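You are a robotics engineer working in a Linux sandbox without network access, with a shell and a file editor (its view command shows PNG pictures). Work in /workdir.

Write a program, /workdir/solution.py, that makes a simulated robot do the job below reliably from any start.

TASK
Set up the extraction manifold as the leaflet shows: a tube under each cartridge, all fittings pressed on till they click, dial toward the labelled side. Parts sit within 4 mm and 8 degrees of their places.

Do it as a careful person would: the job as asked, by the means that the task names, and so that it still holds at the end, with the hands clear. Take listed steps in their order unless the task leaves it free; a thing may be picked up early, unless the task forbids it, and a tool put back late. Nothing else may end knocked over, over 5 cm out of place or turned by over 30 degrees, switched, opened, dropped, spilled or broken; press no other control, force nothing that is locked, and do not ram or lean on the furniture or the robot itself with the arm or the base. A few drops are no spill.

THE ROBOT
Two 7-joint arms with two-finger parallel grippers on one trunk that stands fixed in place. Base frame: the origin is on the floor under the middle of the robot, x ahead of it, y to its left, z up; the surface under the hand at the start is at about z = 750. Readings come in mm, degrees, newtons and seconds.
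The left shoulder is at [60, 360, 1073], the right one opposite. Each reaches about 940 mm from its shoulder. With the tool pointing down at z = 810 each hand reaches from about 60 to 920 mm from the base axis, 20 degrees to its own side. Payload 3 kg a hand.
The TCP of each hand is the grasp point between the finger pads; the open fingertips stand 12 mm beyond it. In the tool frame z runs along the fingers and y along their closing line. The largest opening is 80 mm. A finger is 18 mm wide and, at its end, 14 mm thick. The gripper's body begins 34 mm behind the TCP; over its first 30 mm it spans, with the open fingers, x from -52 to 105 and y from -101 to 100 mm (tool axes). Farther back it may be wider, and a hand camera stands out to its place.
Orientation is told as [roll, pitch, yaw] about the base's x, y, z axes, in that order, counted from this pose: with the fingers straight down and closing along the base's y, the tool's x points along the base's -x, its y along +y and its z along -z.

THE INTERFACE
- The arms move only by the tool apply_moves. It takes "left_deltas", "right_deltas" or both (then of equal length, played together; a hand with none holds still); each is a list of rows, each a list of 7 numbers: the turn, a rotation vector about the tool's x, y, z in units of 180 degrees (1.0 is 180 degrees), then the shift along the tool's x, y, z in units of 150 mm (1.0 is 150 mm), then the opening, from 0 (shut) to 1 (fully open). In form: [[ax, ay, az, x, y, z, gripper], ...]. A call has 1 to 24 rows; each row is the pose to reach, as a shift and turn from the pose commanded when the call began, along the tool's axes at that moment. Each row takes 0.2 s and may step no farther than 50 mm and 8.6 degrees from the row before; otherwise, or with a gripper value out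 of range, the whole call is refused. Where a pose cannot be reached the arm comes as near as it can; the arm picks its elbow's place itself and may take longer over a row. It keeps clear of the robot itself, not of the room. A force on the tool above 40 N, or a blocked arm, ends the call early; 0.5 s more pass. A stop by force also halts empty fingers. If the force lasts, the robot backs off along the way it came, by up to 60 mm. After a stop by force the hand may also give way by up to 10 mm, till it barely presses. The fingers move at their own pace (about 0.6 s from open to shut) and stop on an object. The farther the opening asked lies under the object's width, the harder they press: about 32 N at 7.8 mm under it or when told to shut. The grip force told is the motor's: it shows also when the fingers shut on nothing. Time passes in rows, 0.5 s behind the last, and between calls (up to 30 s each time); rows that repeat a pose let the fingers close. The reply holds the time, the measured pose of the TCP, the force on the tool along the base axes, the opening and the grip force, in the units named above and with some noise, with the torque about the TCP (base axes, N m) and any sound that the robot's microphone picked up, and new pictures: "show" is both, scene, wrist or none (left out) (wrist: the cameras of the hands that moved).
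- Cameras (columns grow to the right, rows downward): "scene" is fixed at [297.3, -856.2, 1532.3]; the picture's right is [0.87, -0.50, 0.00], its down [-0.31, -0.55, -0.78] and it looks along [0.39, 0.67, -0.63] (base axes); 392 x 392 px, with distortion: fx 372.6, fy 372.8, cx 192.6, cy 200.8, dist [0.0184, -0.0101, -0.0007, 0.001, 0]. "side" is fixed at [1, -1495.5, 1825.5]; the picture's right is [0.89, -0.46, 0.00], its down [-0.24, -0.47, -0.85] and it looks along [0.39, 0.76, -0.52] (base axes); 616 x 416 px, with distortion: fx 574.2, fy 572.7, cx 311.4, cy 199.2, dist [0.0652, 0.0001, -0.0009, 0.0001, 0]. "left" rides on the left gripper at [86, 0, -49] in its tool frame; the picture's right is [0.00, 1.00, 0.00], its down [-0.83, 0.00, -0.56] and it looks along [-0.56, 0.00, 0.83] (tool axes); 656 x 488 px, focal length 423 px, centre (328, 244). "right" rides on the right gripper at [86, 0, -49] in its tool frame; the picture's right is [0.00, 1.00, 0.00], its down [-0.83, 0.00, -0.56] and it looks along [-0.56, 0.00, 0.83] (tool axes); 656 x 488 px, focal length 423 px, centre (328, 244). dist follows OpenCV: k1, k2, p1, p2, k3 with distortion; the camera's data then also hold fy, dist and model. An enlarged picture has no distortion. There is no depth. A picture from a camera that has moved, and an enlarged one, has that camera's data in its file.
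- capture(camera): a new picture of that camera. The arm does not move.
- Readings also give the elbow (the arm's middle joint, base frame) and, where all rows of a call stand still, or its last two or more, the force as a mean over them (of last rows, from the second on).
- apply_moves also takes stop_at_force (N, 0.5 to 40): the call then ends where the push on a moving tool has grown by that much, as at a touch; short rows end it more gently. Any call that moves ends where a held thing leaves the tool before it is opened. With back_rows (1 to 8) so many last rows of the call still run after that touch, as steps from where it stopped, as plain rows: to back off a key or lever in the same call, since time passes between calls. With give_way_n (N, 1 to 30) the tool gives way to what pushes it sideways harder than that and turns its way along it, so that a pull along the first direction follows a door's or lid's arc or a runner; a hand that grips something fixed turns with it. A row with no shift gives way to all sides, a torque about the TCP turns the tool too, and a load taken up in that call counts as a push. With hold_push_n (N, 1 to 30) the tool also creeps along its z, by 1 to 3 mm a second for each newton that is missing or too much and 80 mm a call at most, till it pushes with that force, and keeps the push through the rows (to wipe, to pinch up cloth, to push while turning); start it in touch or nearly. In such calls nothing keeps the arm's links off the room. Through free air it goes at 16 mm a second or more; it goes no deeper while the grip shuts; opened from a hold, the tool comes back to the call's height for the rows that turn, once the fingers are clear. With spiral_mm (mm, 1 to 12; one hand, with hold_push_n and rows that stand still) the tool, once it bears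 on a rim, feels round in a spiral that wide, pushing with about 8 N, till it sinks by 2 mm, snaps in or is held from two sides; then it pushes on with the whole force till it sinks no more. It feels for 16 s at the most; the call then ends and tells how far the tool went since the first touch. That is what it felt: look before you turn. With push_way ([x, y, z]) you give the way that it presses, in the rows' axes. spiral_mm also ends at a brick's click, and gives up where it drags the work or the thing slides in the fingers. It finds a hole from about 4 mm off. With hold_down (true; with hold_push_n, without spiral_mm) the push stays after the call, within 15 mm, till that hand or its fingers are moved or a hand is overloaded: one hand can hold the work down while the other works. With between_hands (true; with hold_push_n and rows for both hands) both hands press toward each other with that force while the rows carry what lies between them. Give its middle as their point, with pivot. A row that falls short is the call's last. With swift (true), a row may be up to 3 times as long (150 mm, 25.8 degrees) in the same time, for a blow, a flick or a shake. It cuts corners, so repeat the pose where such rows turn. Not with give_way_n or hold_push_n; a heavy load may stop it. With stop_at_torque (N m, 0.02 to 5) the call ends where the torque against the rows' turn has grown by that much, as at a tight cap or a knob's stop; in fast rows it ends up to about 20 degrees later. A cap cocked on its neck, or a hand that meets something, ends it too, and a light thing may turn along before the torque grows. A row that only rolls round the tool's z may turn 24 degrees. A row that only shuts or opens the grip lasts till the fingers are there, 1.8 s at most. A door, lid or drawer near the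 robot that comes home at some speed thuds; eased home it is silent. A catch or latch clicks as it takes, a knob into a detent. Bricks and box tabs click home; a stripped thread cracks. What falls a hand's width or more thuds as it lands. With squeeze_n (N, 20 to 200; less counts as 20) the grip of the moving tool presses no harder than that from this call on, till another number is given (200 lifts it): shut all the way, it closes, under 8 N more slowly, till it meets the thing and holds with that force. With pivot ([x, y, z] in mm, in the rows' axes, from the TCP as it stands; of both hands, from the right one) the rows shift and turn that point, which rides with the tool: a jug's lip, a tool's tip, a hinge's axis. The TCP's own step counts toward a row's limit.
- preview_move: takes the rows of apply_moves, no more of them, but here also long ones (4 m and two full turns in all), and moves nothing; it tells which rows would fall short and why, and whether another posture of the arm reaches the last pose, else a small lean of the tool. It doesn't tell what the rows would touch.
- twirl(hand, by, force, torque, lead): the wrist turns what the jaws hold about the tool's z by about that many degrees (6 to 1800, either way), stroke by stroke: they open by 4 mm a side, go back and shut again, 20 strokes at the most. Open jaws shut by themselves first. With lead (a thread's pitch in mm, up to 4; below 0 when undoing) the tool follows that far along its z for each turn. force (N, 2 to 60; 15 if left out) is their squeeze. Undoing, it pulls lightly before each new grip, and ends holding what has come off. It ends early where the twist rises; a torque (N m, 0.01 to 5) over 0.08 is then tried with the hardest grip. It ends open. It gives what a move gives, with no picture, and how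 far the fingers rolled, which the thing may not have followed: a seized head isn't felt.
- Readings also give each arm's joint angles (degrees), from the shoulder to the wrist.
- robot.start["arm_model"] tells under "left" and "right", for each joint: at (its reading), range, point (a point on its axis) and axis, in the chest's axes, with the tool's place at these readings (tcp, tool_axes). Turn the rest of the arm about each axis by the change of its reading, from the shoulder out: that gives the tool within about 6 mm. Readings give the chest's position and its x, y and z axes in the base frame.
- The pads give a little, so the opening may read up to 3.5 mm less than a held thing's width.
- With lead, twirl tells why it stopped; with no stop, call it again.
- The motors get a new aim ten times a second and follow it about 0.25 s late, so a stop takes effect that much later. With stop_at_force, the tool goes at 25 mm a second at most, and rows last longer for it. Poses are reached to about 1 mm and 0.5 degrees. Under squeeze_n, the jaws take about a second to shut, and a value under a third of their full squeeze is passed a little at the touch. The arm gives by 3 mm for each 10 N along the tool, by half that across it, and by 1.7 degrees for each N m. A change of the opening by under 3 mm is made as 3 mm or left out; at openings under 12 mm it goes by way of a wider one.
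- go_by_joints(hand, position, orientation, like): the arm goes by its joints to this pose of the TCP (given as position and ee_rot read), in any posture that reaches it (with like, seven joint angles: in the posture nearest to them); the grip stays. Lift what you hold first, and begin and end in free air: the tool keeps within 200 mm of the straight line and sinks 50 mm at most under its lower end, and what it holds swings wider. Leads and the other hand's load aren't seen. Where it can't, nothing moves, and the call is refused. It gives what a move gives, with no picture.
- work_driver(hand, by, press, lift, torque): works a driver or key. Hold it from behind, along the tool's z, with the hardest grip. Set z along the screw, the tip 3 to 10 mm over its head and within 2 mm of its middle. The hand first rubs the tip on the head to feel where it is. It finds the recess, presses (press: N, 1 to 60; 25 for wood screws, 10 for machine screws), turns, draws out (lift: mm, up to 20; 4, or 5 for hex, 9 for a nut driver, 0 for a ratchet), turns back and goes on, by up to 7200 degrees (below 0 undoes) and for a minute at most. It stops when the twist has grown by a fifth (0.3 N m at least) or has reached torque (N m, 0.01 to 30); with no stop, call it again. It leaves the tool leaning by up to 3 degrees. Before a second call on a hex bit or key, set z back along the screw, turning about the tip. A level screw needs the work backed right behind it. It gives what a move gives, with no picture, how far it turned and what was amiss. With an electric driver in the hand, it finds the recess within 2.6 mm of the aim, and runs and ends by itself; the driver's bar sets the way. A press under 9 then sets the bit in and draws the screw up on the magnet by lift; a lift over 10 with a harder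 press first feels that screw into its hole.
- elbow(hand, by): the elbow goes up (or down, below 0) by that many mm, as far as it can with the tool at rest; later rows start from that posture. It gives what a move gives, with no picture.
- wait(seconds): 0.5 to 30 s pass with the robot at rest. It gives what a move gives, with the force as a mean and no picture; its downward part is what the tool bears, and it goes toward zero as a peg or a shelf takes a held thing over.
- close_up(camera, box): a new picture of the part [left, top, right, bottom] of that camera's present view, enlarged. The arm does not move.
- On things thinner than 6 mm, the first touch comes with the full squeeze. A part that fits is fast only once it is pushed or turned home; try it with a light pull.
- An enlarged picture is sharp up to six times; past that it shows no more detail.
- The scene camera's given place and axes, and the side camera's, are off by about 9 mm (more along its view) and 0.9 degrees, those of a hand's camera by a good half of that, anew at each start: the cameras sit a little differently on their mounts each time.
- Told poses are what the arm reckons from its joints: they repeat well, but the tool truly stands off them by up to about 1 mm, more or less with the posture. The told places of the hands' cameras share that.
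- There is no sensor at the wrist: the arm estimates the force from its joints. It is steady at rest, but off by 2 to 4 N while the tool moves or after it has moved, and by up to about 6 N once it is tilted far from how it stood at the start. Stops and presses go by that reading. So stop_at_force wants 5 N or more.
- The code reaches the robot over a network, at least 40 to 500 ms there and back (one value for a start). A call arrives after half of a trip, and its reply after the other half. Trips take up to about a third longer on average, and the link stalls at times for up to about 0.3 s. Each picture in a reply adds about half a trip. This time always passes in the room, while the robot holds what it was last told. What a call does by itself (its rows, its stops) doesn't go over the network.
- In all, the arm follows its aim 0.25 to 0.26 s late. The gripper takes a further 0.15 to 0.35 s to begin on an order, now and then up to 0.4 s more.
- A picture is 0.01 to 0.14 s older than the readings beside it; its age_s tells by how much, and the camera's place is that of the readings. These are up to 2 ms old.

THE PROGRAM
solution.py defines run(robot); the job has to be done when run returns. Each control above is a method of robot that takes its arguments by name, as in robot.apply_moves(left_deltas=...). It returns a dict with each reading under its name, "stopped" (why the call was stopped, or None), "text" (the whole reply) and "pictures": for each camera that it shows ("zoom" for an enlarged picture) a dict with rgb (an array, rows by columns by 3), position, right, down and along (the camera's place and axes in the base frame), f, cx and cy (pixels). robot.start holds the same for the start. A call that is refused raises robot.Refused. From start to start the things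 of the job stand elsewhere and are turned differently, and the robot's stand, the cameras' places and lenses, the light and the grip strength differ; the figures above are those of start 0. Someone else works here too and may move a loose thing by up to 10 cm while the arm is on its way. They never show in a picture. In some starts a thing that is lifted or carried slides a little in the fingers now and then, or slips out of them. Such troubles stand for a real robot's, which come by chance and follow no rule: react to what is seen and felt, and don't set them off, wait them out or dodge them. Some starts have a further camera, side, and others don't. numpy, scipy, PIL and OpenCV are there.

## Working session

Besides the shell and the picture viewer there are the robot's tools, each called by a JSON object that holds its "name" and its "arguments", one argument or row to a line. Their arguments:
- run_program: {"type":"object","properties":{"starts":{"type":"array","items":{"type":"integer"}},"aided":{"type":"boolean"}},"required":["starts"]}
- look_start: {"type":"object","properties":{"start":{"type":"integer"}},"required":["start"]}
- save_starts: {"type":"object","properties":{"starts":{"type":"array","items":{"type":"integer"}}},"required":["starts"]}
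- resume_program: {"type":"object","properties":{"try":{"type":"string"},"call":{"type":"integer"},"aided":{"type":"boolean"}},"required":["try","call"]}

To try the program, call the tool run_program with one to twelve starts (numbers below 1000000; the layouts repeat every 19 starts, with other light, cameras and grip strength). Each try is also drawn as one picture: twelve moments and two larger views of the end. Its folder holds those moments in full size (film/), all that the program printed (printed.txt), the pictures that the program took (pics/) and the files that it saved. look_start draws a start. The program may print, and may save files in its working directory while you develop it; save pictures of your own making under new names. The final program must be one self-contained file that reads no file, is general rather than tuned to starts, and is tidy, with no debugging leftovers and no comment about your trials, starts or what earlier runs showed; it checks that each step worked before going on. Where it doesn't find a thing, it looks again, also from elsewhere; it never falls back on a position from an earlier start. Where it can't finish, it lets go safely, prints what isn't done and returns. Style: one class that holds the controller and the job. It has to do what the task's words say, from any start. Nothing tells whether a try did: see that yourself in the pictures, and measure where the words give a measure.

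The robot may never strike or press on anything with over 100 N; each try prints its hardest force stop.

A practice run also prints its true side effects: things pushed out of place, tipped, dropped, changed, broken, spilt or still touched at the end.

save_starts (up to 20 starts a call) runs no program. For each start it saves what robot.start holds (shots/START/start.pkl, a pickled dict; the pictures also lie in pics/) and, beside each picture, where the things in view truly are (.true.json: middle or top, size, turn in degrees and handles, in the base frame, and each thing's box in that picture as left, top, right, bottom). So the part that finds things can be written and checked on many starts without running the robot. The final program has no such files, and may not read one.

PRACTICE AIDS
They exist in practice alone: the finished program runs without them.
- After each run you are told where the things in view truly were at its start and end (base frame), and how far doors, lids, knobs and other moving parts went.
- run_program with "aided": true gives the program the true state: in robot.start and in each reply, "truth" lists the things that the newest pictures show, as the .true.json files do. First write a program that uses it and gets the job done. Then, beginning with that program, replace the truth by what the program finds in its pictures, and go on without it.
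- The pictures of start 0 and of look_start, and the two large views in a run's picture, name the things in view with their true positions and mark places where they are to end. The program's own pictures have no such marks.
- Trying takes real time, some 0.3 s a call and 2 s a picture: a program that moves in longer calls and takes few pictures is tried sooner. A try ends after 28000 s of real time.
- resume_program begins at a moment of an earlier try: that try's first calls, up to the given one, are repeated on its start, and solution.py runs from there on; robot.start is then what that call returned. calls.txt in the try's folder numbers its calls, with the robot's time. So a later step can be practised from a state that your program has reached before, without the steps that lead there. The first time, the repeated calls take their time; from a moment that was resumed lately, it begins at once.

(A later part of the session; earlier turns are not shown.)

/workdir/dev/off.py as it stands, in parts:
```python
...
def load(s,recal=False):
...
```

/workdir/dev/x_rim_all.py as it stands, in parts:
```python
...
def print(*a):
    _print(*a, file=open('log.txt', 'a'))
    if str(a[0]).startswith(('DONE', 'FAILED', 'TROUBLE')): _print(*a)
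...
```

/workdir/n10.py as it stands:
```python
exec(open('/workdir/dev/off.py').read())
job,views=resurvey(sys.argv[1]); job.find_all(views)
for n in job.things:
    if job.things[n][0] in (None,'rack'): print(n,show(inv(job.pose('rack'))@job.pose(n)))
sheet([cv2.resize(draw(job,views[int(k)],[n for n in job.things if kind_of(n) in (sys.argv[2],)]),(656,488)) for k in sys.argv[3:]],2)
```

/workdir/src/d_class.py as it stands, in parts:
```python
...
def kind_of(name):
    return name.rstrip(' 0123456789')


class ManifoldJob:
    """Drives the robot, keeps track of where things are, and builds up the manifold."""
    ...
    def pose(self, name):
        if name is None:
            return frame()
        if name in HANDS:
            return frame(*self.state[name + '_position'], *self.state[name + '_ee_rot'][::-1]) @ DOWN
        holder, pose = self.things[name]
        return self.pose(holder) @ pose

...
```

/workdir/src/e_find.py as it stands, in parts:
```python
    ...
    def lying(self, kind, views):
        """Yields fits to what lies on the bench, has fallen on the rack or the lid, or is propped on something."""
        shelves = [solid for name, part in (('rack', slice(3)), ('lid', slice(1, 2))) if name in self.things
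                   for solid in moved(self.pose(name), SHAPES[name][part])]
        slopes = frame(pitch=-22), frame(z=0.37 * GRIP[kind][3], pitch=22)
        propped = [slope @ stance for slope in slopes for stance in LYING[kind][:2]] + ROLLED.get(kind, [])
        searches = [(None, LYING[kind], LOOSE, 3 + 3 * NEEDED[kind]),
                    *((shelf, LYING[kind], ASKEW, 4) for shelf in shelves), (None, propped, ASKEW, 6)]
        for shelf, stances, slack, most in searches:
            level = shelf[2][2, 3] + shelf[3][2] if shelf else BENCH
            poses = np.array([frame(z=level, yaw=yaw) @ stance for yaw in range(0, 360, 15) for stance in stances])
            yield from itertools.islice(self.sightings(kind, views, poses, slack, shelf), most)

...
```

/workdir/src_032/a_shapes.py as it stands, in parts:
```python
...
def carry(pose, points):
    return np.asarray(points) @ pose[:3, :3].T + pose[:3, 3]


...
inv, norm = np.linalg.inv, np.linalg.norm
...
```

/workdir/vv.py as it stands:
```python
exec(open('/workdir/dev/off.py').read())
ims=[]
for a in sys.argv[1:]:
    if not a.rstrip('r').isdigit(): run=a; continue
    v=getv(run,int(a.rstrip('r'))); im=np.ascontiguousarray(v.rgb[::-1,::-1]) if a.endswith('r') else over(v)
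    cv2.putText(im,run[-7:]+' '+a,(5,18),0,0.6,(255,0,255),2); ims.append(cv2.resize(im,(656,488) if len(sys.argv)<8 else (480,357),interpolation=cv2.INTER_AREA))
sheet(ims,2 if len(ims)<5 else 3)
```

```bash
cd /workdir && export OMP_NUM_THREADS=1 && python - <<'EOF'
exec(open('/workdir/dev/off.py').read())
for f in sorted(glob.glob('runs/033_start204/survey*.pkl')):
    views,st,state=pickle.load(open(f,'rb')); job=ManifoldJob.__new__(ManifoldJob); vars(job).update(st,state=state)
    print(f[-8:-4],[(n,carry(inv(job.pose('rack')),job.pose(n)[:3,3]).round().tolist()) for n in job.things if kind_of(n) in('plug',)])
EOF
grep -n "MOVE\|thud\|TROUBLE" runs/033_start204/log.txt | head -20 | cut -c1-150; for s in 213 214; do n=$(grep -n "missed" runs/032_start$s/log.txt | head -1 | cut -d: -f1); sed -n "$((n-9)),$((n))p" runs/032_start$s/log.txt | cut -c1-170; done
```

```text
0061 [('plug 1', [-92.0, 58.0, 6.0])]
0090 [('plug 1', [-92.0, 59.0, 6.0])]
0119 [('plug 1', [-92.0, 58.0, 5.0])]
0148 [('plug 1', [-92.0, 58.0, 5.0])]
0182 [('plug 1', [-92.0, 58.0, 6.0])]
0226 [('plug 1', [-118.0, 59.0, 5.0])]
0263 []
0300 []
0321 []
8:MOVE 68 -91/-16 -90/52
35:MOVE 113 -91/-0 -90/45
48:TROUBLE set-up 113 the gauge is not where it should be
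60:MOVE 113 -89/-0 -90/45
73:TROUBLE set-up 113 the gauge is not where it should be
85:MOVE 113 -89/-0 -90/45
98:TROUBLE set-up 113 the gauge is not where it should be
110:MOVE 113 -89/-0 -90/45
123:TROUBLE set-up 113 the gauge is not where it should be
136:MOVE 160 91/60 -90/-32
153:TROUBLE set-up 160 the gauge is not where it should be
168:MOVE 160 -91/60 119/-32
199:   #207 t423 r apply n4  p[591.2  26.3 817.8] F[ 1.4 -0.3  0.1] o40.7 g0  {'heard': 'thud, thud'}
200:TEXT ['heard: thud, thud']
203:TROUBLE set-up 160 the gauge is not where it should be
218:MOVE 160 119/60 119/-32
241:TROUBLE set-up 160 the gauge is not where it should be
256:MOVE 160 119/50 118/-28
279:TROUBLE set-up 160 the gauge is not where it should be
310:MOVE -61/46 -75/-22
      joints [ -9.1 -21.   -0.7 148.5  65.1  52.9  68.4] asked [ -8.9 -21.1  -0.9 148.6  65.2  52.8  68.3]
   #370 t567 l go_by n0  p[ 515.3  335.3 1073.6] F[ 0.5 -0.3 -1.8] o21.7 g0  
   #371 t569 l apply n7 {'swift': True} p[514.7 335.3 803.1] F[ 0.5 -0.6  1. ] o21.7 g0  
  fit v372 plug 0.79 d[ 0.1  0.4 -0. ] r[0.1 0.1 0.4]
   #373 t570 l apply n3  p[528.7 311.8 781.2] F[ 0.  -1.2  0.1] o21.7 g0  
   #374 t572 l apply n5 {'stop_at_force': 10} p[539.1 295.9 765.3] F[ 1.5 -2.9 -1.7] o21.7 g0  
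   #375 t573 l apply n1 {'squeeze_n': 33} p[539.2 295.8 765.7] F[ 1.5 -2.9 -2. ] o0.0 g26  
   #376 t574 l apply n1 {'squeeze_n': 33} p[539.2 295.8 765.6] F[ 1.6 -2.6 -1.9] o22.0 g0  
   #377 t576 l apply n3  p[514.8 336.4 802.6] F[ 1.8 -2.2 -0.8] o22.0 g0  
TROUBLE step 12 call 377 the plug was missed
      joints [ 26.9   1.    9.3 132.1  14.1  28.8 -32.5] asked [ 26.3   1.2   9.9 131.9  14.4  29.  -32.7]
   #21 t46 l go_by n0  p[ 519.3   17.4 1016. ] F[ 1.5 -0.2  3.2] o41.0 g0  
   #22 t49 l apply n5 {'swift': True} p[519.3  14.9 822.4] F[1.5 0.9 1.4] o41.0 g0  
  fit v23 plug 0.84 d[ 0.5 -1.3  0.1] r[ 0.4 -0.   1.4]
   #24 t51 l apply n3  p[526.5   5.2 788.2] F[0.9 1.7 3. ] o41.0 g0  
   #25 t53 l apply n5 {'stop_at_force': 10} p[531.2  -3.  765.8] F[3.  1.  2.1] o41.0 g0  
   #26 t54 l apply n1 {'squeeze_n': 33} p[531.2  -2.8 765.8] F[2.8 1.  2.3] o18.7 g30  
   #27 t56 l apply n1 {'squeeze_n': 33} p[531.2  -2.8 765.8] F[2.8 1.2 2.1] o41.0 g0  
   #28 t57 l apply n3  p[519.6  15.1 820.3] F[2.  0.5 0.2] o41.0 g0  
TROUBLE step 0 call 28 the plug was missed
```

```bash
cd /workdir && grep -h TROUBLE runs/02[789]_*/printed.txt runs/03[01]_*/printed.txt | sed 's/TROUBLE step [0-9]* call [0-9]* //' | cut -c1-60 | sort | uniq -c | sort -rn | head -30; echo; grep -h TROUBLE runs/032_*/printed.txt | sed 's/TROUBLE step [0-9]* call [0-9]* //' | cut -c1-60 | sort | uniq -c | sort -rn; grep -l "missed" runs/02[789]_*/printed.txt runs/03[012]_*/printed.txt
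```

```text
     23 a thing has slipped out of the jaws
     19 no gauge is to be seen
     13 no stopcock is to be seen
      8 no tube can be reached
      8 no gauge can be reached
      6 the stopcock is not where it was
      6 the stopcock is not where it should be
      5 the plug is not where it should be
      5 the cartridge is not where it should be
      4 the stopcock does not go in
      3 the right arm does not get there
      3 the hand met something on its way to the stopcock
      3 the gauge does not go in
      2 the tank is not where it was
      2 the stopcock was missed
      2 the plug does not go in
      2 the left arm does not get there
      1 the stopcock is not seen in the jaws
      1 the plug was missed
      1 the gauge is not where it should be
      1 the cartridge is not seen in the jaws
      1 no lid can be reached

      7 no gauge is to be seen
      5 a thing has slipped out of the jaws
      2 the right arm does not get there
      2 the plug was missed
      2 the cartridge is not where it should be
      1 the tank is not where it was
      1 the stopcock is not where it should be
      1 the plug does not go in
runs/027_start157/printed.txt
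runs/028_start165/printed.txt
runs/031_start203/printed.txt
runs/032_start213/printed.txt
runs/032_start214/printed.txt
```

```bash
cd /workdir && export OMP_NUM_THREADS=1 && python vv.py 032_start213 372; n=$(grep -n "missed" runs/032_start213/log.txt | head -1 | cut -d: -f1); sed -n "$((n)),$((n+70))p" runs/032_start213/log.txt | grep "MOVE\|TROUBLE\|found\|fit\|joints" | cut -c1-170 | head -40
```

```text
TROUBLE step 12 call 377 the plug was missed
      joints [-52.2 -36.3  -4.8 148.4  -3.3  67.8 -54.9] asked [-53.3 -36.2  -3.8 148.5  -2.4  67.7 -55.5]
      joints [-54.5 -32.9  -4.2 146.2  -2.5  66.5 -56.8] asked [-54.8 -32.7  -4.  146.   -2.3  66.7 -57.3]
  found {'tube': 5, 'cartridge': 5, 'stopcock': 5, 'plug': 1, 'gauge': 1, 'rack': 1, 'tank': 1, 'lid': 1, 'carrier': 1}
MOVE call 395 t600 step 12: plug 1 right -178/51>0/-39 to rack [0. 0. 5.] cost 2.7 
      joints [-52.1 -36.4  -5.  148.7  -3.2  67.5 -54.8] asked [-53.3 -36.2  -3.8 148.5  -2.4  67.7 -55.5]
      joints [ 72.9  22.9  -3.   96.4 -59.7  55.2 -78.1] asked [ 74.3  22.8  -4.7  96.6 -58.7  54.8 -78.6]
TROUBLE step 12 call 401 the right arm does not get there
      joints [-54.3 -32.6  -4.6 145.9  -2.4  66.8 -57.2] asked [-54.8 -32.7  -4.  146.   -2.3  66.7 -57.3]
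      joints [-52.1 -36.2  -4.9 148.4  -3.1  67.8 -54.9] asked [-53.3 -36.2  -3.8 148.5  -2.4  67.7 -55.5]
  found {'tube': 5, 'cartridge': 5, 'stopcock': 5, 'plug': 1, 'gauge': 1, 'rack': 1, 'tank': 1, 'lid': 1, 'carrier': 1}
MOVE call 419 t639 step 12: plug 1 right -178/51>0/-39 to rack [0. 0. 5.] cost 3.8 
      joints [ 73.4  23.2  -3.4  95.8 -58.7  56.1 -78.5] asked [ 74.6  23.   -4.9  96.2 -58.4  55.4 -78.4]
TROUBLE step 12 call 422 the right arm does not get there
      joints [-54.6 -32.8  -4.3 146.   -2.4  66.7 -57.1] asked [-54.8 -32.7  -4.  146.   -2.3  66.7 -57.3]
      joints [-52.  -36.3  -5.  148.4  -3.2  67.8 -55.1] asked [-53.3 -36.2  -3.8 148.5  -2.4  67.7 -55.5]
  found {'tube': 5, 'cartridge': 5, 'stopcock': 5, 'plug': 1, 'gauge': 1, 'rack': 1, 'tank': 1, 'lid': 1, 'carrier': 1}
MOVE call 440 t672 step 12: plug 1 left 2/0>-88/-0 to rack [-79.5 -61.8   6. ] cost 2.5 
      joints [-54.6 -32.8  -4.2 146.1  -2.4  66.7 -57.4] asked [-54.8 -32.7  -4.  146.   -2.3  66.7 -57.3]
  fit v445 plug 0.81 d[ 0.1  0.9 -0.2] r[-0.   0.6  0.1]
```

```bash
cd /workdir && sed -i 's/for stance in LYING\[kind\]\[:2\]\]/for stance in LYING[kind]]/' src/e_find.py && export OMP_NUM_THREADS=1 && (python n10.py runs/032_start216/survey0590.pkl gauge 0 1 | tail -1 &  python n10.py runs/032_start216/survey0574.pkl gauge 0 1 | tail -1; wait) && for r in 028_start167 028_start173 027_start149; do f=$(ls runs/$r/survey* | tail -1); python n10.py $f gauge 0 1 2>&1 | tail -1; done; ./mk.sh; awk 'length>120' src/*.py | head
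```

```text
gauge 1   33.8  -54.9   63.9 lean 167.8 to  104.0  x-axis   12.9/ -0.2
gauge 1   34.1  -55.1   64.0 lean 167.9 to  102.4  x-axis   13.0/  0.1
gauge 1   17.2  -60.2    8.8 lean  91.0 to  158.8  x-axis -176.0/ 88.9
gauge 1  112.7  -19.5   56.8 lean 102.5 to  139.3  x-axis  168.7/ 75.7
gauge 1  136.3  -87.5    8.8 lean  93.4 to   73.2  x-axis   74.4/ 86.6
```

{"name": "run_program", "arguments": {
  "starts": [216,225,226,227,228,229,230,231,232,233,234,235]
}}

```text
start 216: the program ran to its end; ended at 951 s after 545 calls; force stops 0; side effects: none; picture: runs/034_start216/film.png
truly, at the start (base frame, mm): glass manifold tank middle [720.0, -273.0, 811.0], turned -90.0 degrees; white tube carrier middle [635.0, -558.0, 805.0], turned -88.0 degrees; white manifold lid middle [750.0, -553.0, 775.0], turned -88.0 degrees; amber test tube middle [746.0, 144.0, 804.0], turned -90.0 degrees; amber test tube middle [746.0, 102.0, 804.0], turned -90.0 degrees; amber test tube middle [746.0, 60.0, 804.0], turned -90.0 degrees; amber test tube middle [746.0, 18.0, 804.0], turned -90.0 degrees; amber test tube middle [746.0, -24.0, 804.0], turned -90.0 degrees; blue stopcock middle [673.0, 233.0, 755.0], turned 140.0 degrees; green sorbent cartridge middle [553.0, -25.0, 763.0], turned -172.0 degrees; blue stopcock middle [529.0, 159.0, 755.0], turned -148.0 degrees; green sorbent cartridge middle [550.0, 225.0, 759.0], turned -41.0 degrees; blue stopcock middle [596.0, -266.0, 755.0], turned 101.0 degrees; green sorbent cartridge middle [680.0, 60.0, 792.0], turned -90.0 degrees; blue stopcock middle [613.0, -207.0, 755.0], turned 36.0 degrees; green sorbent cartridge middle [680.0, 18.0, 792.0], turned -90.0 degrees
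truly, at the end (base frame, mm): glass manifold tank middle [721.0, -273.0, 811.0], turned -90.0 degrees; white tube carrier middle [722.0, -286.0, 809.0], turned -90.0 degrees; white manifold lid middle [722.0, -283.0, 885.0], turned -90.0 degrees; amber test tube middle [722.0, -339.0, 812.0], turned -60.0 degrees; amber test tube middle [722.0, -312.0, 812.0], turned -75.0 degrees; amber test tube middle [722.0, -261.0, 812.0], turned 135.0 degrees; amber test tube middle [722.0, -234.0, 812.0], turned -75.0 degrees; amber test tube middle [723.0, -204.0, 812.0], turned -75.0 degrees; blue stopcock middle [719.0, -336.0, 903.0], turned -89.0 degrees; green sorbent cartridge middle [722.0, -258.0, 950.0], turned -94.0 degrees; blue stopcock middle [719.0, -308.0, 902.0], turned -90.0 degrees; green sorbent cartridge middle [722.0, -308.0, 950.0], turned 133.0 degrees; blue stopcock middle [719.0, -202.0, 902.0], turned -90.0 degrees; green sorbent cartridge middle [722.0, -336.0, 950.0], turned -47.0 degrees; blue stopcock middle [719.0, -230.0, 902.0], turned -91.0 degrees; green sorbent cartridge middle [722.0, -230.0, 950.0], turned -109.0 degrees
TROUBLE step 0 call 27 a thing has slipped out of the jaws
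DONE t950

start 225: the program ran to its end; ended at 1010 s after 609 calls; force stops 0; side effects: none; picture: runs/034_start225/film.png
truly, at the start (base frame, mm): glass manifold tank middle [620.0, -250.0, 811.0], turned -90.0 degrees; white tube carrier middle [525.0, -578.0, 805.0], turned -70.0 degrees; white manifold lid middle [634.0, -539.0, 775.0], turned -70.0 degrees; amber test tube middle [646.0, 144.0, 804.0], turned -90.0 degrees; amber test tube middle [646.0, 102.0, 804.0], turned -90.0 degrees; amber test tube middle [646.0, 60.0, 804.0], turned -90.0 degrees; amber test tube middle [646.0, 18.0, 804.0], turned -90.0 degrees; amber test tube middle [646.0, -24.0, 804.0], turned -90.0 degrees; blue stopcock middle [504.0, -122.0, 755.0], turned -171.0 degrees; green sorbent cartridge middle [466.0, -177.0, 759.0], turned 13.0 degrees; blue stopcock middle [504.0, 213.0, 755.0], turned -5.0 degrees; green sorbent cartridge middle [437.0, -89.0, 759.0], turned -114.0 degrees; blue stopcock middle [603.0, -111.0, 755.0], turned -81.0 degrees; green sorbent cartridge middle [580.0, 60.0, 792.0], turned -90.0 degrees; blue stopcock middle [451.0, -295.0, 755.0], turned 11.0 degrees; green sorbent cartridge middle [580.0, 18.0, 792.0], turned -90.0 degrees
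truly, at the end (base frame, mm): glass manifold tank middle [620.0, -250.0, 811.0], turned -90.0 degrees; white tube carrier middle [620.0, -262.0, 809.0], turned -90.0 degrees; white manifold lid middle [621.0, -260.0, 885.0], turned -90.0 degrees; amber test tube middle [620.0, -315.0, 812.0], turned -90.0 degrees; amber test tube middle [620.0, -287.0, 812.0], turned -90.0 degrees; amber test tube middle [621.0, -237.0, 812.0], turned -91.0 degrees; amber test tube middle [619.0, -209.0, 812.0], turned -75.0 degrees; amber test tube middle [620.0, -181.0, 812.0], turned -75.0 degrees; blue stopcock middle [617.0, -286.0, 902.0], turned -87.0 degrees; green sorbent cartridge middle [621.0, -235.0, 950.0], turned -132.0 degrees; blue stopcock middle [617.0, -314.0, 902.0], turned -86.0 degrees; green sorbent cartridge middle [621.0, -285.0, 950.0], turned 34.0 degrees; blue stopcock middle [618.0, -179.0, 902.0], turned -89.0 degrees; green sorbent cartridge middle [620.0, -313.0, 950.0], turned -57.0 degrees; blue stopcock middle [617.0, -207.0, 902.0], turned -92.0 degrees; green sorbent cartridge middle [621.0, -207.0, 950.0], turned -109.0 degrees
DONE t1010

start 226: the program ran to its end; ended at 1038 s after 592 calls; force stops 0; side effects: none; picture: runs/034_start226/film.png
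truly, at the start (base frame, mm): glass manifold tank middle [718.0, -231.0, 811.0], turned -92.0 degrees; white tube carrier middle [620.0, -553.0, 805.0], turned -89.0 degrees; white manifold lid middle [735.0, -551.0, 775.0], turned -89.0 degrees; amber test tube middle [746.0, 144.0, 804.0], turned -90.0 degrees; amber test tube middle [746.0, 102.0, 804.0], turned -90.0 degrees; amber test tube middle [746.0, 60.0, 804.0], turned -90.0 degrees; amber test tube middle [746.0, 18.0, 804.0], turned -90.0 degrees; amber test tube middle [746.0, -24.0, 804.0], turned -90.0 degrees; blue stopcock middle [694.0, 226.0, 755.0], turned 2.0 degrees; green sorbent cartridge middle [535.0, 138.0, 759.0], turned -80.0 degrees; blue stopcock middle [532.0, -78.0, 755.0], turned 128.0 degrees; green sorbent cartridge middle [592.0, -213.0, 759.0], turned 24.0 degrees; blue stopcock middle [590.0, 199.0, 755.0], turned 89.0 degrees; green sorbent cartridge middle [680.0, 60.0, 792.0], turned -90.0 degrees; blue stopcock middle [528.0, 56.0, 755.0], turned -56.0 degrees; green sorbent cartridge middle [680.0, 18.0, 792.0], turned -90.0 degrees
truly, at the end (base frame, mm): glass manifold tank middle [719.0, -231.0, 811.0], turned -92.0 degrees; white tube carrier middle [718.0, -243.0, 809.0], turned -92.0 degrees; white manifold lid middle [719.0, -242.0, 885.0], turned -92.0 degrees; amber test tube middle [717.0, -297.0, 812.0], turned -89.0 degrees; amber test tube middle [718.0, -269.0, 812.0], turned -32.0 degrees; amber test tube middle [718.0, -218.0, 812.0], turned 133.0 degrees; amber test tube middle [719.0, -191.0, 812.0], turned -77.0 degrees; amber test tube middle [720.0, -163.0, 812.0], turned -76.0 degrees; blue stopcock middle [714.0, -295.0, 903.0], turned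 -91.0 degrees; green sorbent cartridge middle [719.0, -267.0, 950.0], turned 58.0 degrees; blue stopcock middle [717.0, -217.0, 902.0], turned -91.0 degrees; green sorbent cartridge middle [718.0, -295.0, 950.0], turned 177.0 degrees; blue stopcock middle [715.0, -267.0, 903.0], turned -92.0 degrees; green sorbent cartridge middle [720.0, -217.0, 950.0], turned -63.0 degrees; blue stopcock middle [718.0, -161.0, 902.0], turned -93.0 degrees; green sorbent cartridge middle [721.0, -189.0, 950.0], turned -109.0 degrees
TROUBLE step 11 call 384 a thing has slipped out of the jaws
TROUBLE step 11 call 385 a thing has slipped out of the jaws
DONE t1038

start 227: the program ran to its end; ended at 1313 s after 656 calls; force stops 0; side effects: none; picture: runs/034_start227/film.png
truly, at the start (base frame, mm): glass manifold tank middle [773.0, -207.0, 811.0], turned -89.0 degrees; white tube carrier middle [687.0, -484.0, 805.0], turned -89.0 degrees; white manifold lid middle [802.0, -482.0, 775.0], turned -89.0 degrees; amber test tube middle [796.0, 194.0, 804.0], turned -90.0 degrees; amber test tube middle [796.0, 152.0, 804.0], turned -90.0 degrees; amber test tube middle [796.0, 110.0, 804.0], turned -90.0 degrees; amber test tube middle [796.0, 68.0, 804.0], turned -90.0 degrees; amber test tube middle [796.0, 26.0, 804.0], turned -90.0 degrees; blue stopcock middle [592.0, 147.0, 755.0], turned -9.0 degrees; green sorbent cartridge middle [737.0, 288.0, 759.0], turned -162.0 degrees; blue stopcock middle [567.0, 257.0, 755.0], turned -176.0 degrees; green sorbent cartridge middle [672.0, -82.0, 759.0], turned -165.0 degrees; blue stopcock middle [579.0, -42.0, 755.0], turned 52.0 degrees; green sorbent cartridge middle [730.0, 110.0, 792.0], turned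 -90.0 degrees; blue stopcock middle [670.0, -153.0, 755.0], turned -46.0 degrees; green sorbent cartridge middle [730.0, 68.0, 792.0], turned -90.0 degrees
truly, at the end (base frame, mm): glass manifold tank middle [748.0, -212.0, 811.0], turned -89.0 degrees; white tube carrier middle [748.0, -224.0, 809.0], turned -89.0 degrees; white manifold lid middle [749.0, -224.0, 885.0], turned -89.0 degrees; amber test tube middle [749.0, -277.0, 812.0], turned -77.0 degrees; amber test tube middle [749.0, -250.0, 812.0], turned -73.0 degrees; amber test tube middle [748.0, -198.0, 812.0], turned 166.0 degrees; amber test tube middle [748.0, -172.0, 812.0], turned -45.0 degrees; amber test tube middle [748.0, -143.0, 812.0], turned -60.0 degrees; blue stopcock middle [745.0, -171.0, 902.0], turned -89.0 degrees; green sorbent cartridge middle [749.0, -249.0, 950.0], turned 151.0 degrees; blue stopcock middle [745.0, -199.0, 902.0], turned -87.0 degrees; green sorbent cartridge middle [750.0, -277.0, 950.0], turned 111.0 degrees; blue stopcock middle [746.0, -277.0, 902.0], turned -89.0 degrees; green sorbent cartridge middle [748.0, -199.0, 950.0], turned -73.0 degrees; blue stopcock middle [744.0, -143.0, 902.0], turned -90.0 degrees; green sorbent cartridge middle [748.0, -171.0, 950.0], turned -91.0 degrees
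TROUBLE step 10 call 372 the stopcock was missed
DONE t1313

start 228: the program ran to its end; ended at 1228 s after 713 calls; force stops 1, the hardest at 40 N; side effects: none; picture: runs/034_start228/film.png
truly, at the start (base frame, mm): glass manifold tank middle [772.0, -186.0, 811.0], turned -94.0 degrees; white tube carrier middle [681.0, -486.0, 805.0], turned -93.0 degrees; white manifold lid middle [796.0, -493.0, 775.0], turned -93.0 degrees; amber test tube middle [796.0, 194.0, 804.0], turned -90.0 degrees; amber test tube middle [796.0, 152.0, 804.0], turned -90.0 degrees; amber test tube middle [796.0, 110.0, 804.0], turned -90.0 degrees; amber test tube middle [796.0, 68.0, 804.0], turned -90.0 degrees; amber test tube middle [796.0, 26.0, 804.0], turned -90.0 degrees; blue stopcock middle [662.0, 274.0, 755.0], turned 30.0 degrees; green sorbent cartridge middle [587.0, -226.0, 759.0], turned -54.0 degrees; blue stopcock middle [595.0, 26.0, 755.0], turned -19.0 degrees; green sorbent cartridge middle [587.0, 83.0, 759.0], turned -179.0 degrees; blue stopcock middle [622.0, 159.0, 755.0], turned 12.0 degrees; green sorbent cartridge middle [730.0, 110.0, 792.0], turned -90.0 degrees; blue stopcock middle [637.0, -125.0, 755.0], turned 107.0 degrees; green sorbent cartridge middle [730.0, 68.0, 792.0], turned -90.0 degrees
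truly, at the end (base frame, mm): glass manifold tank middle [745.0, -191.0, 811.0], turned -94.0 degrees; white tube carrier middle [744.0, -202.0, 809.0], turned -94.0 degrees; white manifold lid middle [746.0, -201.0, 885.0], turned -94.0 degrees; amber test tube middle [740.0, -256.0, 812.0], turned -80.0 degrees; amber test tube middle [742.0, -228.0, 812.0], turned -78.0 degrees; amber test tube middle [745.0, -177.0, 812.0], turned 161.0 degrees; amber test tube middle [747.0, -151.0, 812.0], turned -49.0 degrees; amber test tube middle [749.0, -122.0, 812.0], turned -37.0 degrees; blue stopcock middle [739.0, -254.0, 902.0], turned -94.0 degrees; green sorbent cartridge middle [747.0, -176.0, 950.0], turned -127.0 degrees; blue stopcock middle [746.0, -149.0, 902.0], turned -92.0 degrees; green sorbent cartridge middle [744.0, -226.0, 950.0], turned 65.0 degrees; blue stopcock middle [741.0, -226.0, 902.0], turned -96.0 degrees; green sorbent cartridge middle [742.0, -254.0, 950.0], turned -82.0 degrees; blue stopcock middle [744.0, -176.0, 902.0], turned -95.0 degrees; green sorbent cartridge middle [749.0, -149.0, 950.0], turned -93.0 degrees
TROUBLE step 11 call 459 a thing has slipped out of the jaws
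DONE t1228

start 229: the program ran to its end; ended at 1160 s after 644 calls; force stops 0; side effects: none; picture: runs/034_start229/film.png
truly, at the start (base frame, mm): glass manifold tank middle [770.0, -300.0, 811.0], turned -90.0 degrees; white tube carrier middle [680.0, -619.0, 805.0], turned -84.0 degrees; white manifold lid middle [794.0, -607.0, 775.0], turned -84.0 degrees; amber test tube middle [796.0, 94.0, 804.0], turned -90.0 degrees; amber test tube middle [796.0, 52.0, 804.0], turned -90.0 degrees; amber test tube middle [796.0, 10.0, 804.0], turned -90.0 degrees; amber test tube middle [796.0, -32.0, 804.0], turned -90.0 degrees; amber test tube middle [796.0, -74.0, 804.0], turned -90.0 degrees; blue stopcock middle [776.0, -164.0, 755.0], turned -29.0 degrees; green sorbent cartridge middle [589.0, 161.0, 759.0], turned -40.0 degrees; blue stopcock middle [600.0, 80.0, 755.0], turned 15.0 degrees; green sorbent cartridge middle [587.0, -7.0, 759.0], turned -35.0 degrees; blue stopcock middle [667.0, -304.0, 755.0], turned 167.0 degrees; green sorbent cartridge middle [730.0, 10.0, 792.0], turned -90.0 degrees; blue stopcock middle [686.0, 143.0, 755.0], turned -101.0 degrees; green sorbent cartridge middle [730.0, -32.0, 792.0], turned -90.0 degrees
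truly, at the end (base frame, mm): glass manifold tank middle [759.0, -301.0, 811.0], turned -90.0 degrees; white tube carrier middle [759.0, -314.0, 809.0], turned -89.0 degrees; white manifold lid middle [758.0, -313.0, 885.0], turned -89.0 degrees; amber test tube middle [760.0, -340.0, 812.0], turned -27.0 degrees; amber test tube middle [760.0, -290.0, 812.0], turned 150.0 degrees; amber test tube middle [759.0, -261.0, 812.0], turned -93.0 degrees; amber test tube middle [759.0, -234.0, 812.0], turned -74.0 degrees; blue stopcock middle [754.0, -232.0, 902.0], turned -92.0 degrees; green sorbent cartridge middle [759.0, -338.0, 950.0], turned -137.0 degrees; blue stopcock middle [755.0, -338.0, 902.0], turned -90.0 degrees; green sorbent cartridge middle [758.0, -288.0, 950.0], turned -92.0 degrees; blue stopcock middle [754.0, -260.0, 902.0], turned -89.0 degrees; green sorbent cartridge middle [759.0, -366.0, 950.0], turned -46.0 degrees; blue stopcock middle [755.0, -366.0, 902.0], turned -89.0 degrees; green sorbent cartridge middle [758.0, -260.0, 950.0], turned -106.0 degrees; blue stopcock middle [755.0, -288.0, 902.0], turned -91.0 degrees
DONE t1160

start 230: the program ran to its end; ended at 899 s after 558 calls; force stops 0; side effects: none; picture: runs/034_start230/film.png
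truly, at the start (base frame, mm): glass manifold tank middle [671.0, -225.0, 811.0], turned -91.0 degrees; white tube carrier middle [563.0, -502.0, 805.0], turned -88.0 degrees; white manifold lid middle [678.0, -498.0, 775.0], turned -88.0 degrees; amber test tube middle [696.0, 194.0, 804.0], turned -90.0 degrees; amber test tube middle [696.0, 152.0, 804.0], turned -90.0 degrees; amber test tube middle [696.0, 110.0, 804.0], turned -90.0 degrees; amber test tube middle [696.0, 68.0, 804.0], turned -90.0 degrees; amber test tube middle [696.0, 26.0, 804.0], turned -90.0 degrees; blue stopcock middle [669.0, 250.0, 755.0], turned 59.0 degrees; green sorbent cartridge middle [481.0, -72.0, 759.0], turned 6.0 degrees; blue stopcock middle [494.0, 2.0, 755.0], turned -118.0 degrees; green sorbent cartridge middle [480.0, -118.0, 759.0], turned 173.0 degrees; blue stopcock middle [521.0, -301.0, 755.0], turned -108.0 degrees; green sorbent cartridge middle [630.0, 110.0, 792.0], turned -90.0 degrees; blue stopcock middle [459.0, 131.0, 755.0], turned -175.0 degrees; green sorbent cartridge middle [630.0, 68.0, 792.0], turned -90.0 degrees
truly, at the end (base frame, mm): glass manifold tank middle [672.0, -225.0, 811.0], turned -91.0 degrees; white tube carrier middle [671.0, -236.0, 809.0], turned -91.0 degrees; white manifold lid middle [673.0, -235.0, 885.0], turned -91.0 degrees; amber test tube middle [669.0, -290.0, 812.0], turned -47.0 degrees; amber test tube middle [670.0, -261.0, 812.0], turned -48.0 degrees; amber test tube middle [672.0, -212.0, 812.0], turned -137.0 degrees; amber test tube middle [671.0, -184.0, 812.0], turned -77.0 degrees; amber test tube middle [672.0, -156.0, 812.0], turned -74.0 degrees; blue stopcock middle [668.0, -288.0, 902.0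], turned -91.0 degrees; green sorbent cartridge middle [673.0, -210.0, 950.0], turned 117.0 degrees; blue stopcock middle [671.0, -182.0, 902.0], turned -92.0 degrees; green sorbent cartridge middle [673.0, -260.0, 950.0], turned 117.0 degrees; blue stopcock middle [671.0, -154.0, 902.0], turned -90.0 degrees; green sorbent cartridge middle [671.0, -288.0, 950.0], turned -48.0 degrees; blue stopcock middle [669.0, -260.0, 903.0], turned -93.0 degrees; green sorbent cartridge middle [674.0, -182.0, 950.0], turned -93.0 degrees
DONE t899

start 231: the program ran to its end; ended at 1032 s after 595 calls; force stops 0; side effects: none; picture: runs/034_start231/film.png
truly, at the start (base frame, mm): glass manifold tank middle [666.0, -155.0, 811.0], turned -88.0 degrees; white tube carrier middle [577.0, -438.0, 805.0], turned -89.0 degrees; white manifold lid middle [692.0, -437.0, 775.0], turned -89.0 degrees; amber test tube middle [696.0, 244.0, 804.0], turned -90.0 degrees; amber test tube middle [696.0, 202.0, 804.0], turned -90.0 degrees; amber test tube middle [696.0, 160.0, 804.0], turned -90.0 degrees; amber test tube middle [696.0, 118.0, 804.0], turned -90.0 degrees; amber test tube middle [696.0, 76.0, 804.0], turned -90.0 degrees; blue stopcock middle [515.0, 240.0, 755.0], turned -2.0 degrees; green sorbent cartridge middle [464.0, 268.0, 759.0], turned 99.0 degrees; blue stopcock middle [553.0, -116.0, 755.0], turned 116.0 degrees; green sorbent cartridge middle [474.0, 129.0, 759.0], turned 50.0 degrees; blue stopcock middle [465.0, 29.0, 755.0], turned -19.0 degrees; green sorbent cartridge middle [630.0, 160.0, 792.0], turned -90.0 degrees; blue stopcock middle [511.0, -44.0, 755.0], turned 131.0 degrees; green sorbent cartridge middle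 [630.0, 118.0, 792.0], turned -90.0 degrees
truly, at the end (base frame, mm): glass manifold tank middle [666.0, -155.0, 811.0], turned -88.0 degrees; white tube carrier middle [669.0, -167.0, 809.0], turned -88.0 degrees; white manifold lid middle [668.0, -165.0, 885.0], turned -88.0 degrees; amber test tube middle [671.0, -221.0, 812.0], turned -87.0 degrees; amber test tube middle [669.0, -193.0, 812.0], turned -57.0 degrees; amber test tube middle [668.0, -142.0, 812.0], turned -103.0 degrees; amber test tube middle [666.0, -114.0, 812.0], turned -88.0 degrees; amber test tube middle [666.0, -87.0, 812.0], turned -73.0 degrees; blue stopcock middle [666.0, -218.0, 903.0], turned -88.0 degrees; green sorbent cartridge middle [668.0, -190.0, 950.0], turned 92.0 degrees; blue stopcock middle [662.0, -84.0, 903.0], turned -88.0 degrees; green sorbent cartridge middle [667.0, -140.0, 950.0], turned 114.0 degrees; blue stopcock middle [662.0, -113.0, 902.0], turned -82.0 degrees; green sorbent cartridge middle [669.0, -217.0, 950.0], turned -44.0 degrees; blue stopcock middle [665.0, -190.0, 902.0], turned -88.0 degrees; green sorbent cartridge middle [666.0, -112.0, 950.0], turned -114.0 degrees
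TROUBLE step 8 call 260 the stopcock is not where it should be
DONE t1032

start 232: the program ran to its end; ended at 1006 s after 589 calls; force stops 0; side effects: none; picture: runs/034_start232/film.png
truly, at the start (base frame, mm): glass manifold tank middle [566.0, -205.0, 811.0], turned -90.0 degrees; white tube carrier middle [467.0, -526.0, 805.0], turned -93.0 degrees; white manifold lid middle [582.0, -532.0, 775.0], turned -93.0 degrees; amber test tube middle [596.0, 194.0, 804.0], turned -90.0 degrees; amber test tube middle [596.0, 152.0, 804.0], turned -90.0 degrees; amber test tube middle [596.0, 110.0, 804.0], turned -90.0 degrees; amber test tube middle [596.0, 68.0, 804.0], turned -90.0 degrees; amber test tube middle [596.0, 26.0, 804.0], turned -90.0 degrees; blue stopcock middle [385.0, 25.0, 755.0], turned 14.0 degrees; green sorbent cartridge middle [369.0, 78.0, 759.0], turned 30.0 degrees; blue stopcock middle [379.0, 143.0, 755.0], turned -44.0 degrees; green sorbent cartridge middle [443.0, 235.0, 759.0], turned -153.0 degrees; blue stopcock middle [418.0, -73.0, 755.0], turned 18.0 degrees; green sorbent cartridge middle [530.0, 110.0, 792.0], turned -90.0 degrees; blue stopcock middle [481.0, -91.0, 755.0], turned 164.0 degrees; green sorbent cartridge middle [530.0, 68.0, 792.0], turned -90.0 degrees
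truly, at the end (base frame, mm): glass manifold tank middle [566.0, -205.0, 811.0], turned -90.0 degrees; white tube carrier middle [568.0, -217.0, 809.0], turned -90.0 degrees; white manifold lid middle [567.0, -215.0, 885.0], turned -90.0 degrees; amber test tube middle [568.0, -270.0, 812.0], turned -90.0 degrees; amber test tube middle [568.0, -242.0, 812.0], turned -90.0 degrees; amber test tube middle [567.0, -193.0, 812.0], turned -90.0 degrees; amber test tube middle [568.0, -165.0, 812.0], turned -90.0 degrees; amber test tube middle [567.0, -136.0, 812.0], turned -75.0 degrees; blue stopcock middle [564.0, -268.0, 902.0], turned -91.0 degrees; green sorbent cartridge middle [567.0, -190.0, 950.0], turned 135.0 degrees; blue stopcock middle [564.0, -190.0, 902.0], turned -94.0 degrees; green sorbent cartridge middle [567.0, -267.0, 950.0], turned -105.0 degrees; blue stopcock middle [564.0, -240.0, 902.0], turned -91.0 degrees; green sorbent cartridge middle [567.0, -240.0, 950.0], turned -137.0 degrees; blue stopcock middle [564.0, -162.0, 903.0], turned -91.0 degrees; green sorbent cartridge middle [567.0, -162.0, 950.0], turned -92.0 degrees
DONE t1006

start 233: the program ran to its end; ended at 936 s after 571 calls; force stops 0; side effects: none; picture: runs/034_start233/film.png
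truly, at the start (base frame, mm): glass manifold tank middle [617.0, -87.0, 811.0], turned -94.0 degrees; white tube carrier middle [525.0, -395.0, 805.0], turned -95.0 degrees; white manifold lid middle [640.0, -404.0, 775.0], turned -95.0 degrees; amber test tube middle [646.0, 294.0, 804.0], turned -90.0 degrees; amber test tube middle [646.0, 252.0, 804.0], turned -90.0 degrees; amber test tube middle [646.0, 210.0, 804.0], turned -90.0 degrees; amber test tube middle [646.0, 168.0, 804.0], turned -90.0 degrees; amber test tube middle [646.0, 126.0, 804.0], turned -90.0 degrees; blue stopcock middle [446.0, 257.0, 755.0], turned 95.0 degrees; green sorbent cartridge middle [607.0, 350.0, 759.0], turned -165.0 degrees; blue stopcock middle [395.0, 185.0, 755.0], turned 167.0 degrees; green sorbent cartridge middle [442.0, 87.0, 759.0], turned -49.0 degrees; blue stopcock middle [445.0, -15.0, 755.0], turned 14.0 degrees; green sorbent cartridge middle [580.0, 210.0, 792.0], turned -90.0 degrees; blue stopcock middle [465.0, 130.0, 755.0], turned -17.0 degrees; green sorbent cartridge middle [580.0, 168.0, 792.0], turned -90.0 degrees
truly, at the end (base frame, mm): glass manifold tank middle [649.0, -142.0, 811.0], turned -94.0 degrees; white tube carrier middle [648.0, -151.0, 809.0], turned -94.0 degrees; white manifold lid middle [649.0, -152.0, 885.0], turned -94.0 degrees; amber test tube middle [644.0, -203.0, 812.0], turned -96.0 degrees; amber test tube middle [646.0, -175.0, 812.0], turned -94.0 degrees; amber test tube middle [649.0, -126.0, 812.0], turned -109.0 degrees; amber test tube middle [651.0, -99.0, 812.0], turned -94.0 degrees; amber test tube middle [653.0, -71.0, 812.0], turned -94.0 degrees; blue stopcock middle [642.0, -204.0, 903.0],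 turned -93.0 degrees; green sorbent cartridge middle [647.0, -177.0, 950.0], turned -139.0 degrees; blue stopcock middle [649.0, -99.0, 902.0], turned -92.0 degrees; green sorbent cartridge middle [651.0, -127.0, 950.0], turned 151.0 degrees; blue stopcock middle [651.0, -71.0, 902.0], turned -95.0 degrees; green sorbent cartridge middle [645.0, -204.0, 950.0], turned -155.0 degrees; blue stopcock middle [644.0, -177.0, 902.0], turned -93.0 degrees; green sorbent cartridge middle [652.0, -99.0, 950.0], turned -108.0 degrees
TROUBLE step 0 call 34 the tank is not where it was
DONE t936

start 234: the program ran to its end; ended at 843 s after 511 calls; force stops 0; side effects: none; picture: runs/034_start234/film.png
truly, at the start (base frame, mm): glass manifold tank middle [623.0, -220.0, 811.0], turned -94.0 degrees; white tube carrier middle [516.0, -510.0, 805.0], turned -90.0 degrees; white manifold lid middle [631.0, -509.0, 775.0], turned -90.0 degrees; amber test tube middle [646.0, 194.0, 804.0], turned -90.0 degrees; amber test tube middle [646.0, 152.0, 804.0], turned -90.0 degrees; amber test tube middle [646.0, 110.0, 804.0], turned -90.0 degrees; amber test tube middle [646.0, 68.0, 804.0], turned -90.0 degrees; amber test tube middle [646.0, 26.0, 804.0], turned -90.0 degrees; blue stopcock middle [424.0, 232.0, 755.0], turned -141.0 degrees; green sorbent cartridge middle [626.0, 273.0, 759.0], turned 165.0 degrees; blue stopcock middle [493.0, 262.0, 755.0], turned 131.0 degrees; green sorbent cartridge middle [439.0, -203.0, 759.0], turned -167.0 degrees; blue stopcock middle [436.0, 160.0, 755.0], turned -20.0 degrees; green sorbent cartridge middle [580.0, 110.0, 792.0], turned -90.0 degrees; blue stopcock middle [553.0, 272.0, 755.0],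 turned -88.0 degrees; green sorbent cartridge middle [580.0, 68.0, 792.0], turned -90.0 degrees
truly, at the end (base frame, mm): glass manifold tank middle [624.0, -220.0, 811.0], turned -94.0 degrees; white tube carrier middle [624.0, -233.0, 809.0], turned -94.0 degrees; white manifold lid middle [624.0, -231.0, 885.0], turned -94.0 degrees; amber test tube middle [620.0, -286.0, 812.0], turned -79.0 degrees; amber test tube middle [622.0, -258.0, 812.0], turned -94.0 degrees; amber test tube middle [625.0, -209.0, 812.0], turned -108.0 degrees; amber test tube middle [628.0, -180.0, 812.0], turned -79.0 degrees; amber test tube middle [629.0, -153.0, 812.0], turned -79.0 degrees; blue stopcock middle [622.0, -206.0, 903.0], turned -91.0 degrees; green sorbent cartridge middle [626.0, 273.0, 759.0], turned 165.0 degrees; blue stopcock middle [619.0, -256.0, 902.0], turned -92.0 degrees; green sorbent cartridge middle [439.0, -203.0, 759.0], turned -167.0 degrees; blue stopcock middle [624.0, -178.0, 903.0], turned -94.0 degrees; green sorbent cartridge middle [580.0, 110.0, 792.0], turned -90.0 degrees; blue stopcock middle [617.0, -284.0, 902.0], turned -91.0 degrees; green sorbent cartridge middle [580.0, 68.0, 792.0], turned -90.0 degrees
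TROUBLE step 0 call 18 the plug is not where it should be
TROUBLE step 9 call 270 a thing has slipped out of the jaws
TROUBLE step 12 call 386 no plug can be reached
TROUBLE step 12 call 402 no plug can be reached
TROUBLE step 12 call 418 no plug can be reached
TROUBLE step 12 call 436 no plug can be reached
TROUBLE step 12 call 454 no plug can be reached
TROUBLE step 12 call 472 no plug can be reached
TROUBLE step 12 call 490 no plug can be reached
TROUBLE step 12 call 508 no plug can be reached
FAILED gave up step 12 t843

start 235: the program ran to its end; ended at 971 s after 552 calls; force stops 0; side effects: none; picture: runs/034_start235/film.png
truly, at the start (base frame, mm): glass manifold tank middle [720.0, -273.0, 811.0], turned -90.0 degrees; white tube carrier middle [635.0, -558.0, 805.0], turned -88.0 degrees; white manifold lid middle [750.0, -554.0, 775.0], turned -88.0 degrees; amber test tube middle [746.0, 144.0, 804.0], turned -90.0 degrees; amber test tube middle [746.0, 102.0, 804.0], turned -90.0 degrees; amber test tube middle [746.0, 60.0, 804.0], turned -90.0 degrees; amber test tube middle [746.0, 18.0, 804.0], turned -90.0 degrees; amber test tube middle [746.0, -24.0, 804.0], turned -90.0 degrees; blue stopcock middle [673.0, 233.0, 755.0], turned 140.0 degrees; green sorbent cartridge middle [553.0, -26.0, 763.0], turned -172.0 degrees; blue stopcock middle [529.0, 159.0, 755.0], turned -148.0 degrees; green sorbent cartridge middle [550.0, 225.0, 759.0], turned -41.0 degrees; blue stopcock middle [596.0, -266.0, 755.0], turned 101.0 degrees; green sorbent cartridge middle [680.0, 60.0, 792.0], turned -90.0 degrees; blue stopcock middle [613.0, -208.0, 755.0], turned 36.0 degrees; green sorbent cartridge middle [680.0, 18.0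, 792.0], turned -90.0 degrees
truly, at the end (base frame, mm): glass manifold tank middle [721.0, -273.0, 811.0], turned -90.0 degrees; white tube carrier middle [721.0, -285.0, 809.0], turned -90.0 degrees; white manifold lid middle [722.0, -283.0, 885.0], turned -90.0 degrees; amber test tube middle [721.0, -339.0, 812.0], turned -60.0 degrees; amber test tube middle [722.0, -311.0, 812.0], turned -60.0 degrees; amber test tube middle [721.0, -260.0, 812.0], turned -54.0 degrees; amber test tube middle [721.0, -232.0, 812.0], turned -75.0 degrees; amber test tube middle [721.0, -205.0, 812.0], turned -75.0 degrees; blue stopcock middle [718.0, -336.0, 902.0], turned -91.0 degrees; green sorbent cartridge middle [722.0, -258.0, 950.0], turned -99.0 degrees; blue stopcock middle [719.0, -308.0, 903.0], turned -90.0 degrees; green sorbent cartridge middle [723.0, -308.0, 950.0], turned 135.0 degrees; blue stopcock middle [718.0, -230.0, 902.0], turned -91.0 degrees; green sorbent cartridge middle [721.0, -336.0, 950.0], turned -62.0 degrees; blue stopcock middle [718.0, -202.0, 902.0], turned -88.0 degrees; green sorbent cartridge middle [722.0, -230.0, 950.0], turned -91.0 degrees
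TROUBLE step 0 call 41 the stopcock was missed
DONE t971
```

```bash
cd /workdir && export OMP_NUM_THREADS=1 && grep "MOVE\|TROUBLE\|found" runs/034_start234/log.txt | cut -c1-150 | head -36; ls runs/034_start234/survey*; python n10.py $(ls runs/034_start234/survey* | tail -1) plug 0 1 2 3 4 5
```

```text
  found {'tube': 5, 'cartridge': 5, 'stopcock': 5, 'plug': 1, 'gauge': 1, 'rack': 1, 'tank': 1, 'lid': 1, 'carrier': 1}
MOVE call 16 t33 step 0: plug 1 right 7/-0>97/-0 to rack [-78.1 -61.7   6. ] cost 2.2 
TROUBLE step 0 call 18 the plug is not where it should be
  found {'tube': 5, 'cartridge': 5, 'stopcock': 5, 'plug': 1, 'gauge': 1, 'rack': 1, 'tank': 1, 'lid': 1, 'carrier': 1}
MOVE call 37 t66 step 0: stopcock 2 left -141/51>-3/-39 to rack [0. 0. 5.] cost 1.6 
MOVE call 62 t102 step 0: carrier right 1/-0>-4/-0 to tank [0. 0. 8.] cost 0.4 
MOVE call 84 t141 step 1: tube 1 right 75/-0>86/-0 to carrier [ 0. 81.  4.] cost 0.4 
MOVE call 103 t165 step 2: tube 2 right 75/-0>86/-0 to carrier [ 0. 53.  4.] cost 0.4 
MOVE call 119 t188 step 3: tube 3 right 105/8>86/8 to carrier [ 0. 25.  4.] cost 0.8 
MOVE call 135 t213 step 4: tube 4 right 90/-0>86/-0 to carrier [  0. -25.   4.] cost 0.4 
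MOVE call 151 t238 step 5: tube 5 right 75/-8>86/-8 to carrier [  0. -53.   4.] cost 0.9 
MOVE call 167 t262 step 6: lid right 0/0>-4/-0 to tank [  0.   0. 113.] cost 0.2 
MOVE call 183 t286 step 7: stopcock 2 right 30/0>131/0 to lid [ 0. 81. 20.] cost 0.2 
MOVE call 196 t307 step 8: stopcock 1 left -109/51>-2/-40 to rack [0. 0. 5.] cost 1.5 
MOVE call 218 t338 step 8: stopcock 1 left -167/0>-64/-0 to lid [ 0. 53. 20.] cost 0.3 
MOVE call 235 t367 step 9: stopcock 5 left 129/51>-2/-39 to rack [0. 0. 5.] cost 2.1 
MOVE call 251 t390 step 9: stopcock 5 left -6/-40>-7/-40 to rack [0. 0. 5.] cost 0.8 
MOVE call 261 t399 step 9: stopcock 5 right 15/-0>116/0 to lid [ 0. 25. 20.] cost 0.4 
TROUBLE step 9 call 270 a thing has slipped out of the jaws
  found {'tube': 5, 'cartridge': 5, 'stopcock': 5, 'plug': 1, 'gauge': 1, 'rack': 1, 'tank': 1, 'lid': 1, 'carrier': 1}
MOVE call 287 t467 step 9: stopcock 5 right 4/0>86/-0 to lid [ 0. 25. 20.] cost 0.2 
MOVE call 289 t472 step 9: stopcock 5 right -12/-0>86/-0 to lid [ 0. 25. 20.] cost 0.2 
MOVE call 303 t494 step 10: stopcock 3 left 41/46>-4/-45 to rack [0. 0. 5.] cost 3.1 
MOVE call 327 t524 step 10: stopcock 3 right 14/-0>116/0 to lid [  0. -25.  20.] cost 0.4 
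MOVE call 349 t562 step 11: stopcock 4 right -178/51>-3/-39 to rack [0. 0. 5.] cost 1.5 
MOVE call 370 t588 step 11: stopcock 4 right 13/-0>116/0 to lid [  0. -53.  20.] cost 0.2 
TROUBLE step 12 call 386 no plug can be reached
  found {'tube': 5, 'cartridge': 5, 'stopcock': 5, 'plug': 1, 'gauge': 1, 'rack': 1, 'tank': 1, 'lid': 1, 'carrier': 1}
TROUBLE step 12 call 402 no plug can be reached
  found {'tube': 5, 'cartridge': 5, 'stopcock': 5, 'plug': 1, 'gauge': 1, 'rack': 1, 'tank': 1, 'lid': 1, 'carrier': 1}
TROUBLE step 12 call 418 no plug can be reached
  found {'tube': 5, 'cartridge': 5, 'stopcock': 5, 'plug': 1, 'gauge': 1, 'rack': 1, 'tank': 1, 'lid': 1, 'carrier': 1}
TROUBLE step 12 call 436 no plug can be reached
  found {'tube': 5, 'cartridge': 5, 'stopcock': 5, 'plug': 1, 'gauge': 1, 'rack': 1, 'tank': 1, 'lid': 1, 'carrier': 1}
TROUBLE step 12 call 454 no plug can be reached
  found {'tube': 5, 'cartridge': 5, 'stopcock': 5, 'plug': 1, 'gauge': 1, 'rack': 1, 'tank': 1, 'lid': 1, 'carrier': 1}
runs/034_start234/survey0036.pkl
runs/034_start234/survey0284.pkl
runs/034_start234/survey0399.pkl
runs/034_start234/survey0415.pkl
runs/034_start234/survey0433.pkl
runs/034_start234/survey0451.pkl
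runs/034_start234/survey0469.pkl
runs/034_start234/survey0487.pkl
runs/034_start234/survey0505.pkl
rack   -0.0    0.0    0.0 lean   0.0 to  162.7  x-axis    0.0/ -0.0
tank  112.4 -214.4    0.1 lean   0.0 to -170.4  x-axis   -4.2/  0.0
cartridge 4   78.0  298.8    8.9 lean  89.6 to  -15.3  x-axis  -27.1/-89.6
cartridge 5 -110.5 -193.5    6.8 lean  87.3 to   11.5  x-axis   11.4/-87.3
plug 1   72.8 -101.7    5.7 lean  89.7 to    4.7  x-axis    1.9/-89.7
cartridge 1   68.3  125.9    4.7 lean   0.1 to -164.6  x-axis   -0.1/  0.1
cartridge 2   68.4   41.7    4.6 lean   0.1 to -170.6  x-axis    0.0/  0.1
cartridge 3   68.2   83.9    4.9 lean   0.1 to -168.1  x-axis   -0.0/  0.1
gauge 1  134.5    1.8   34.4 lean   0.3 to -173.4  x-axis    0.2/  0.3
```

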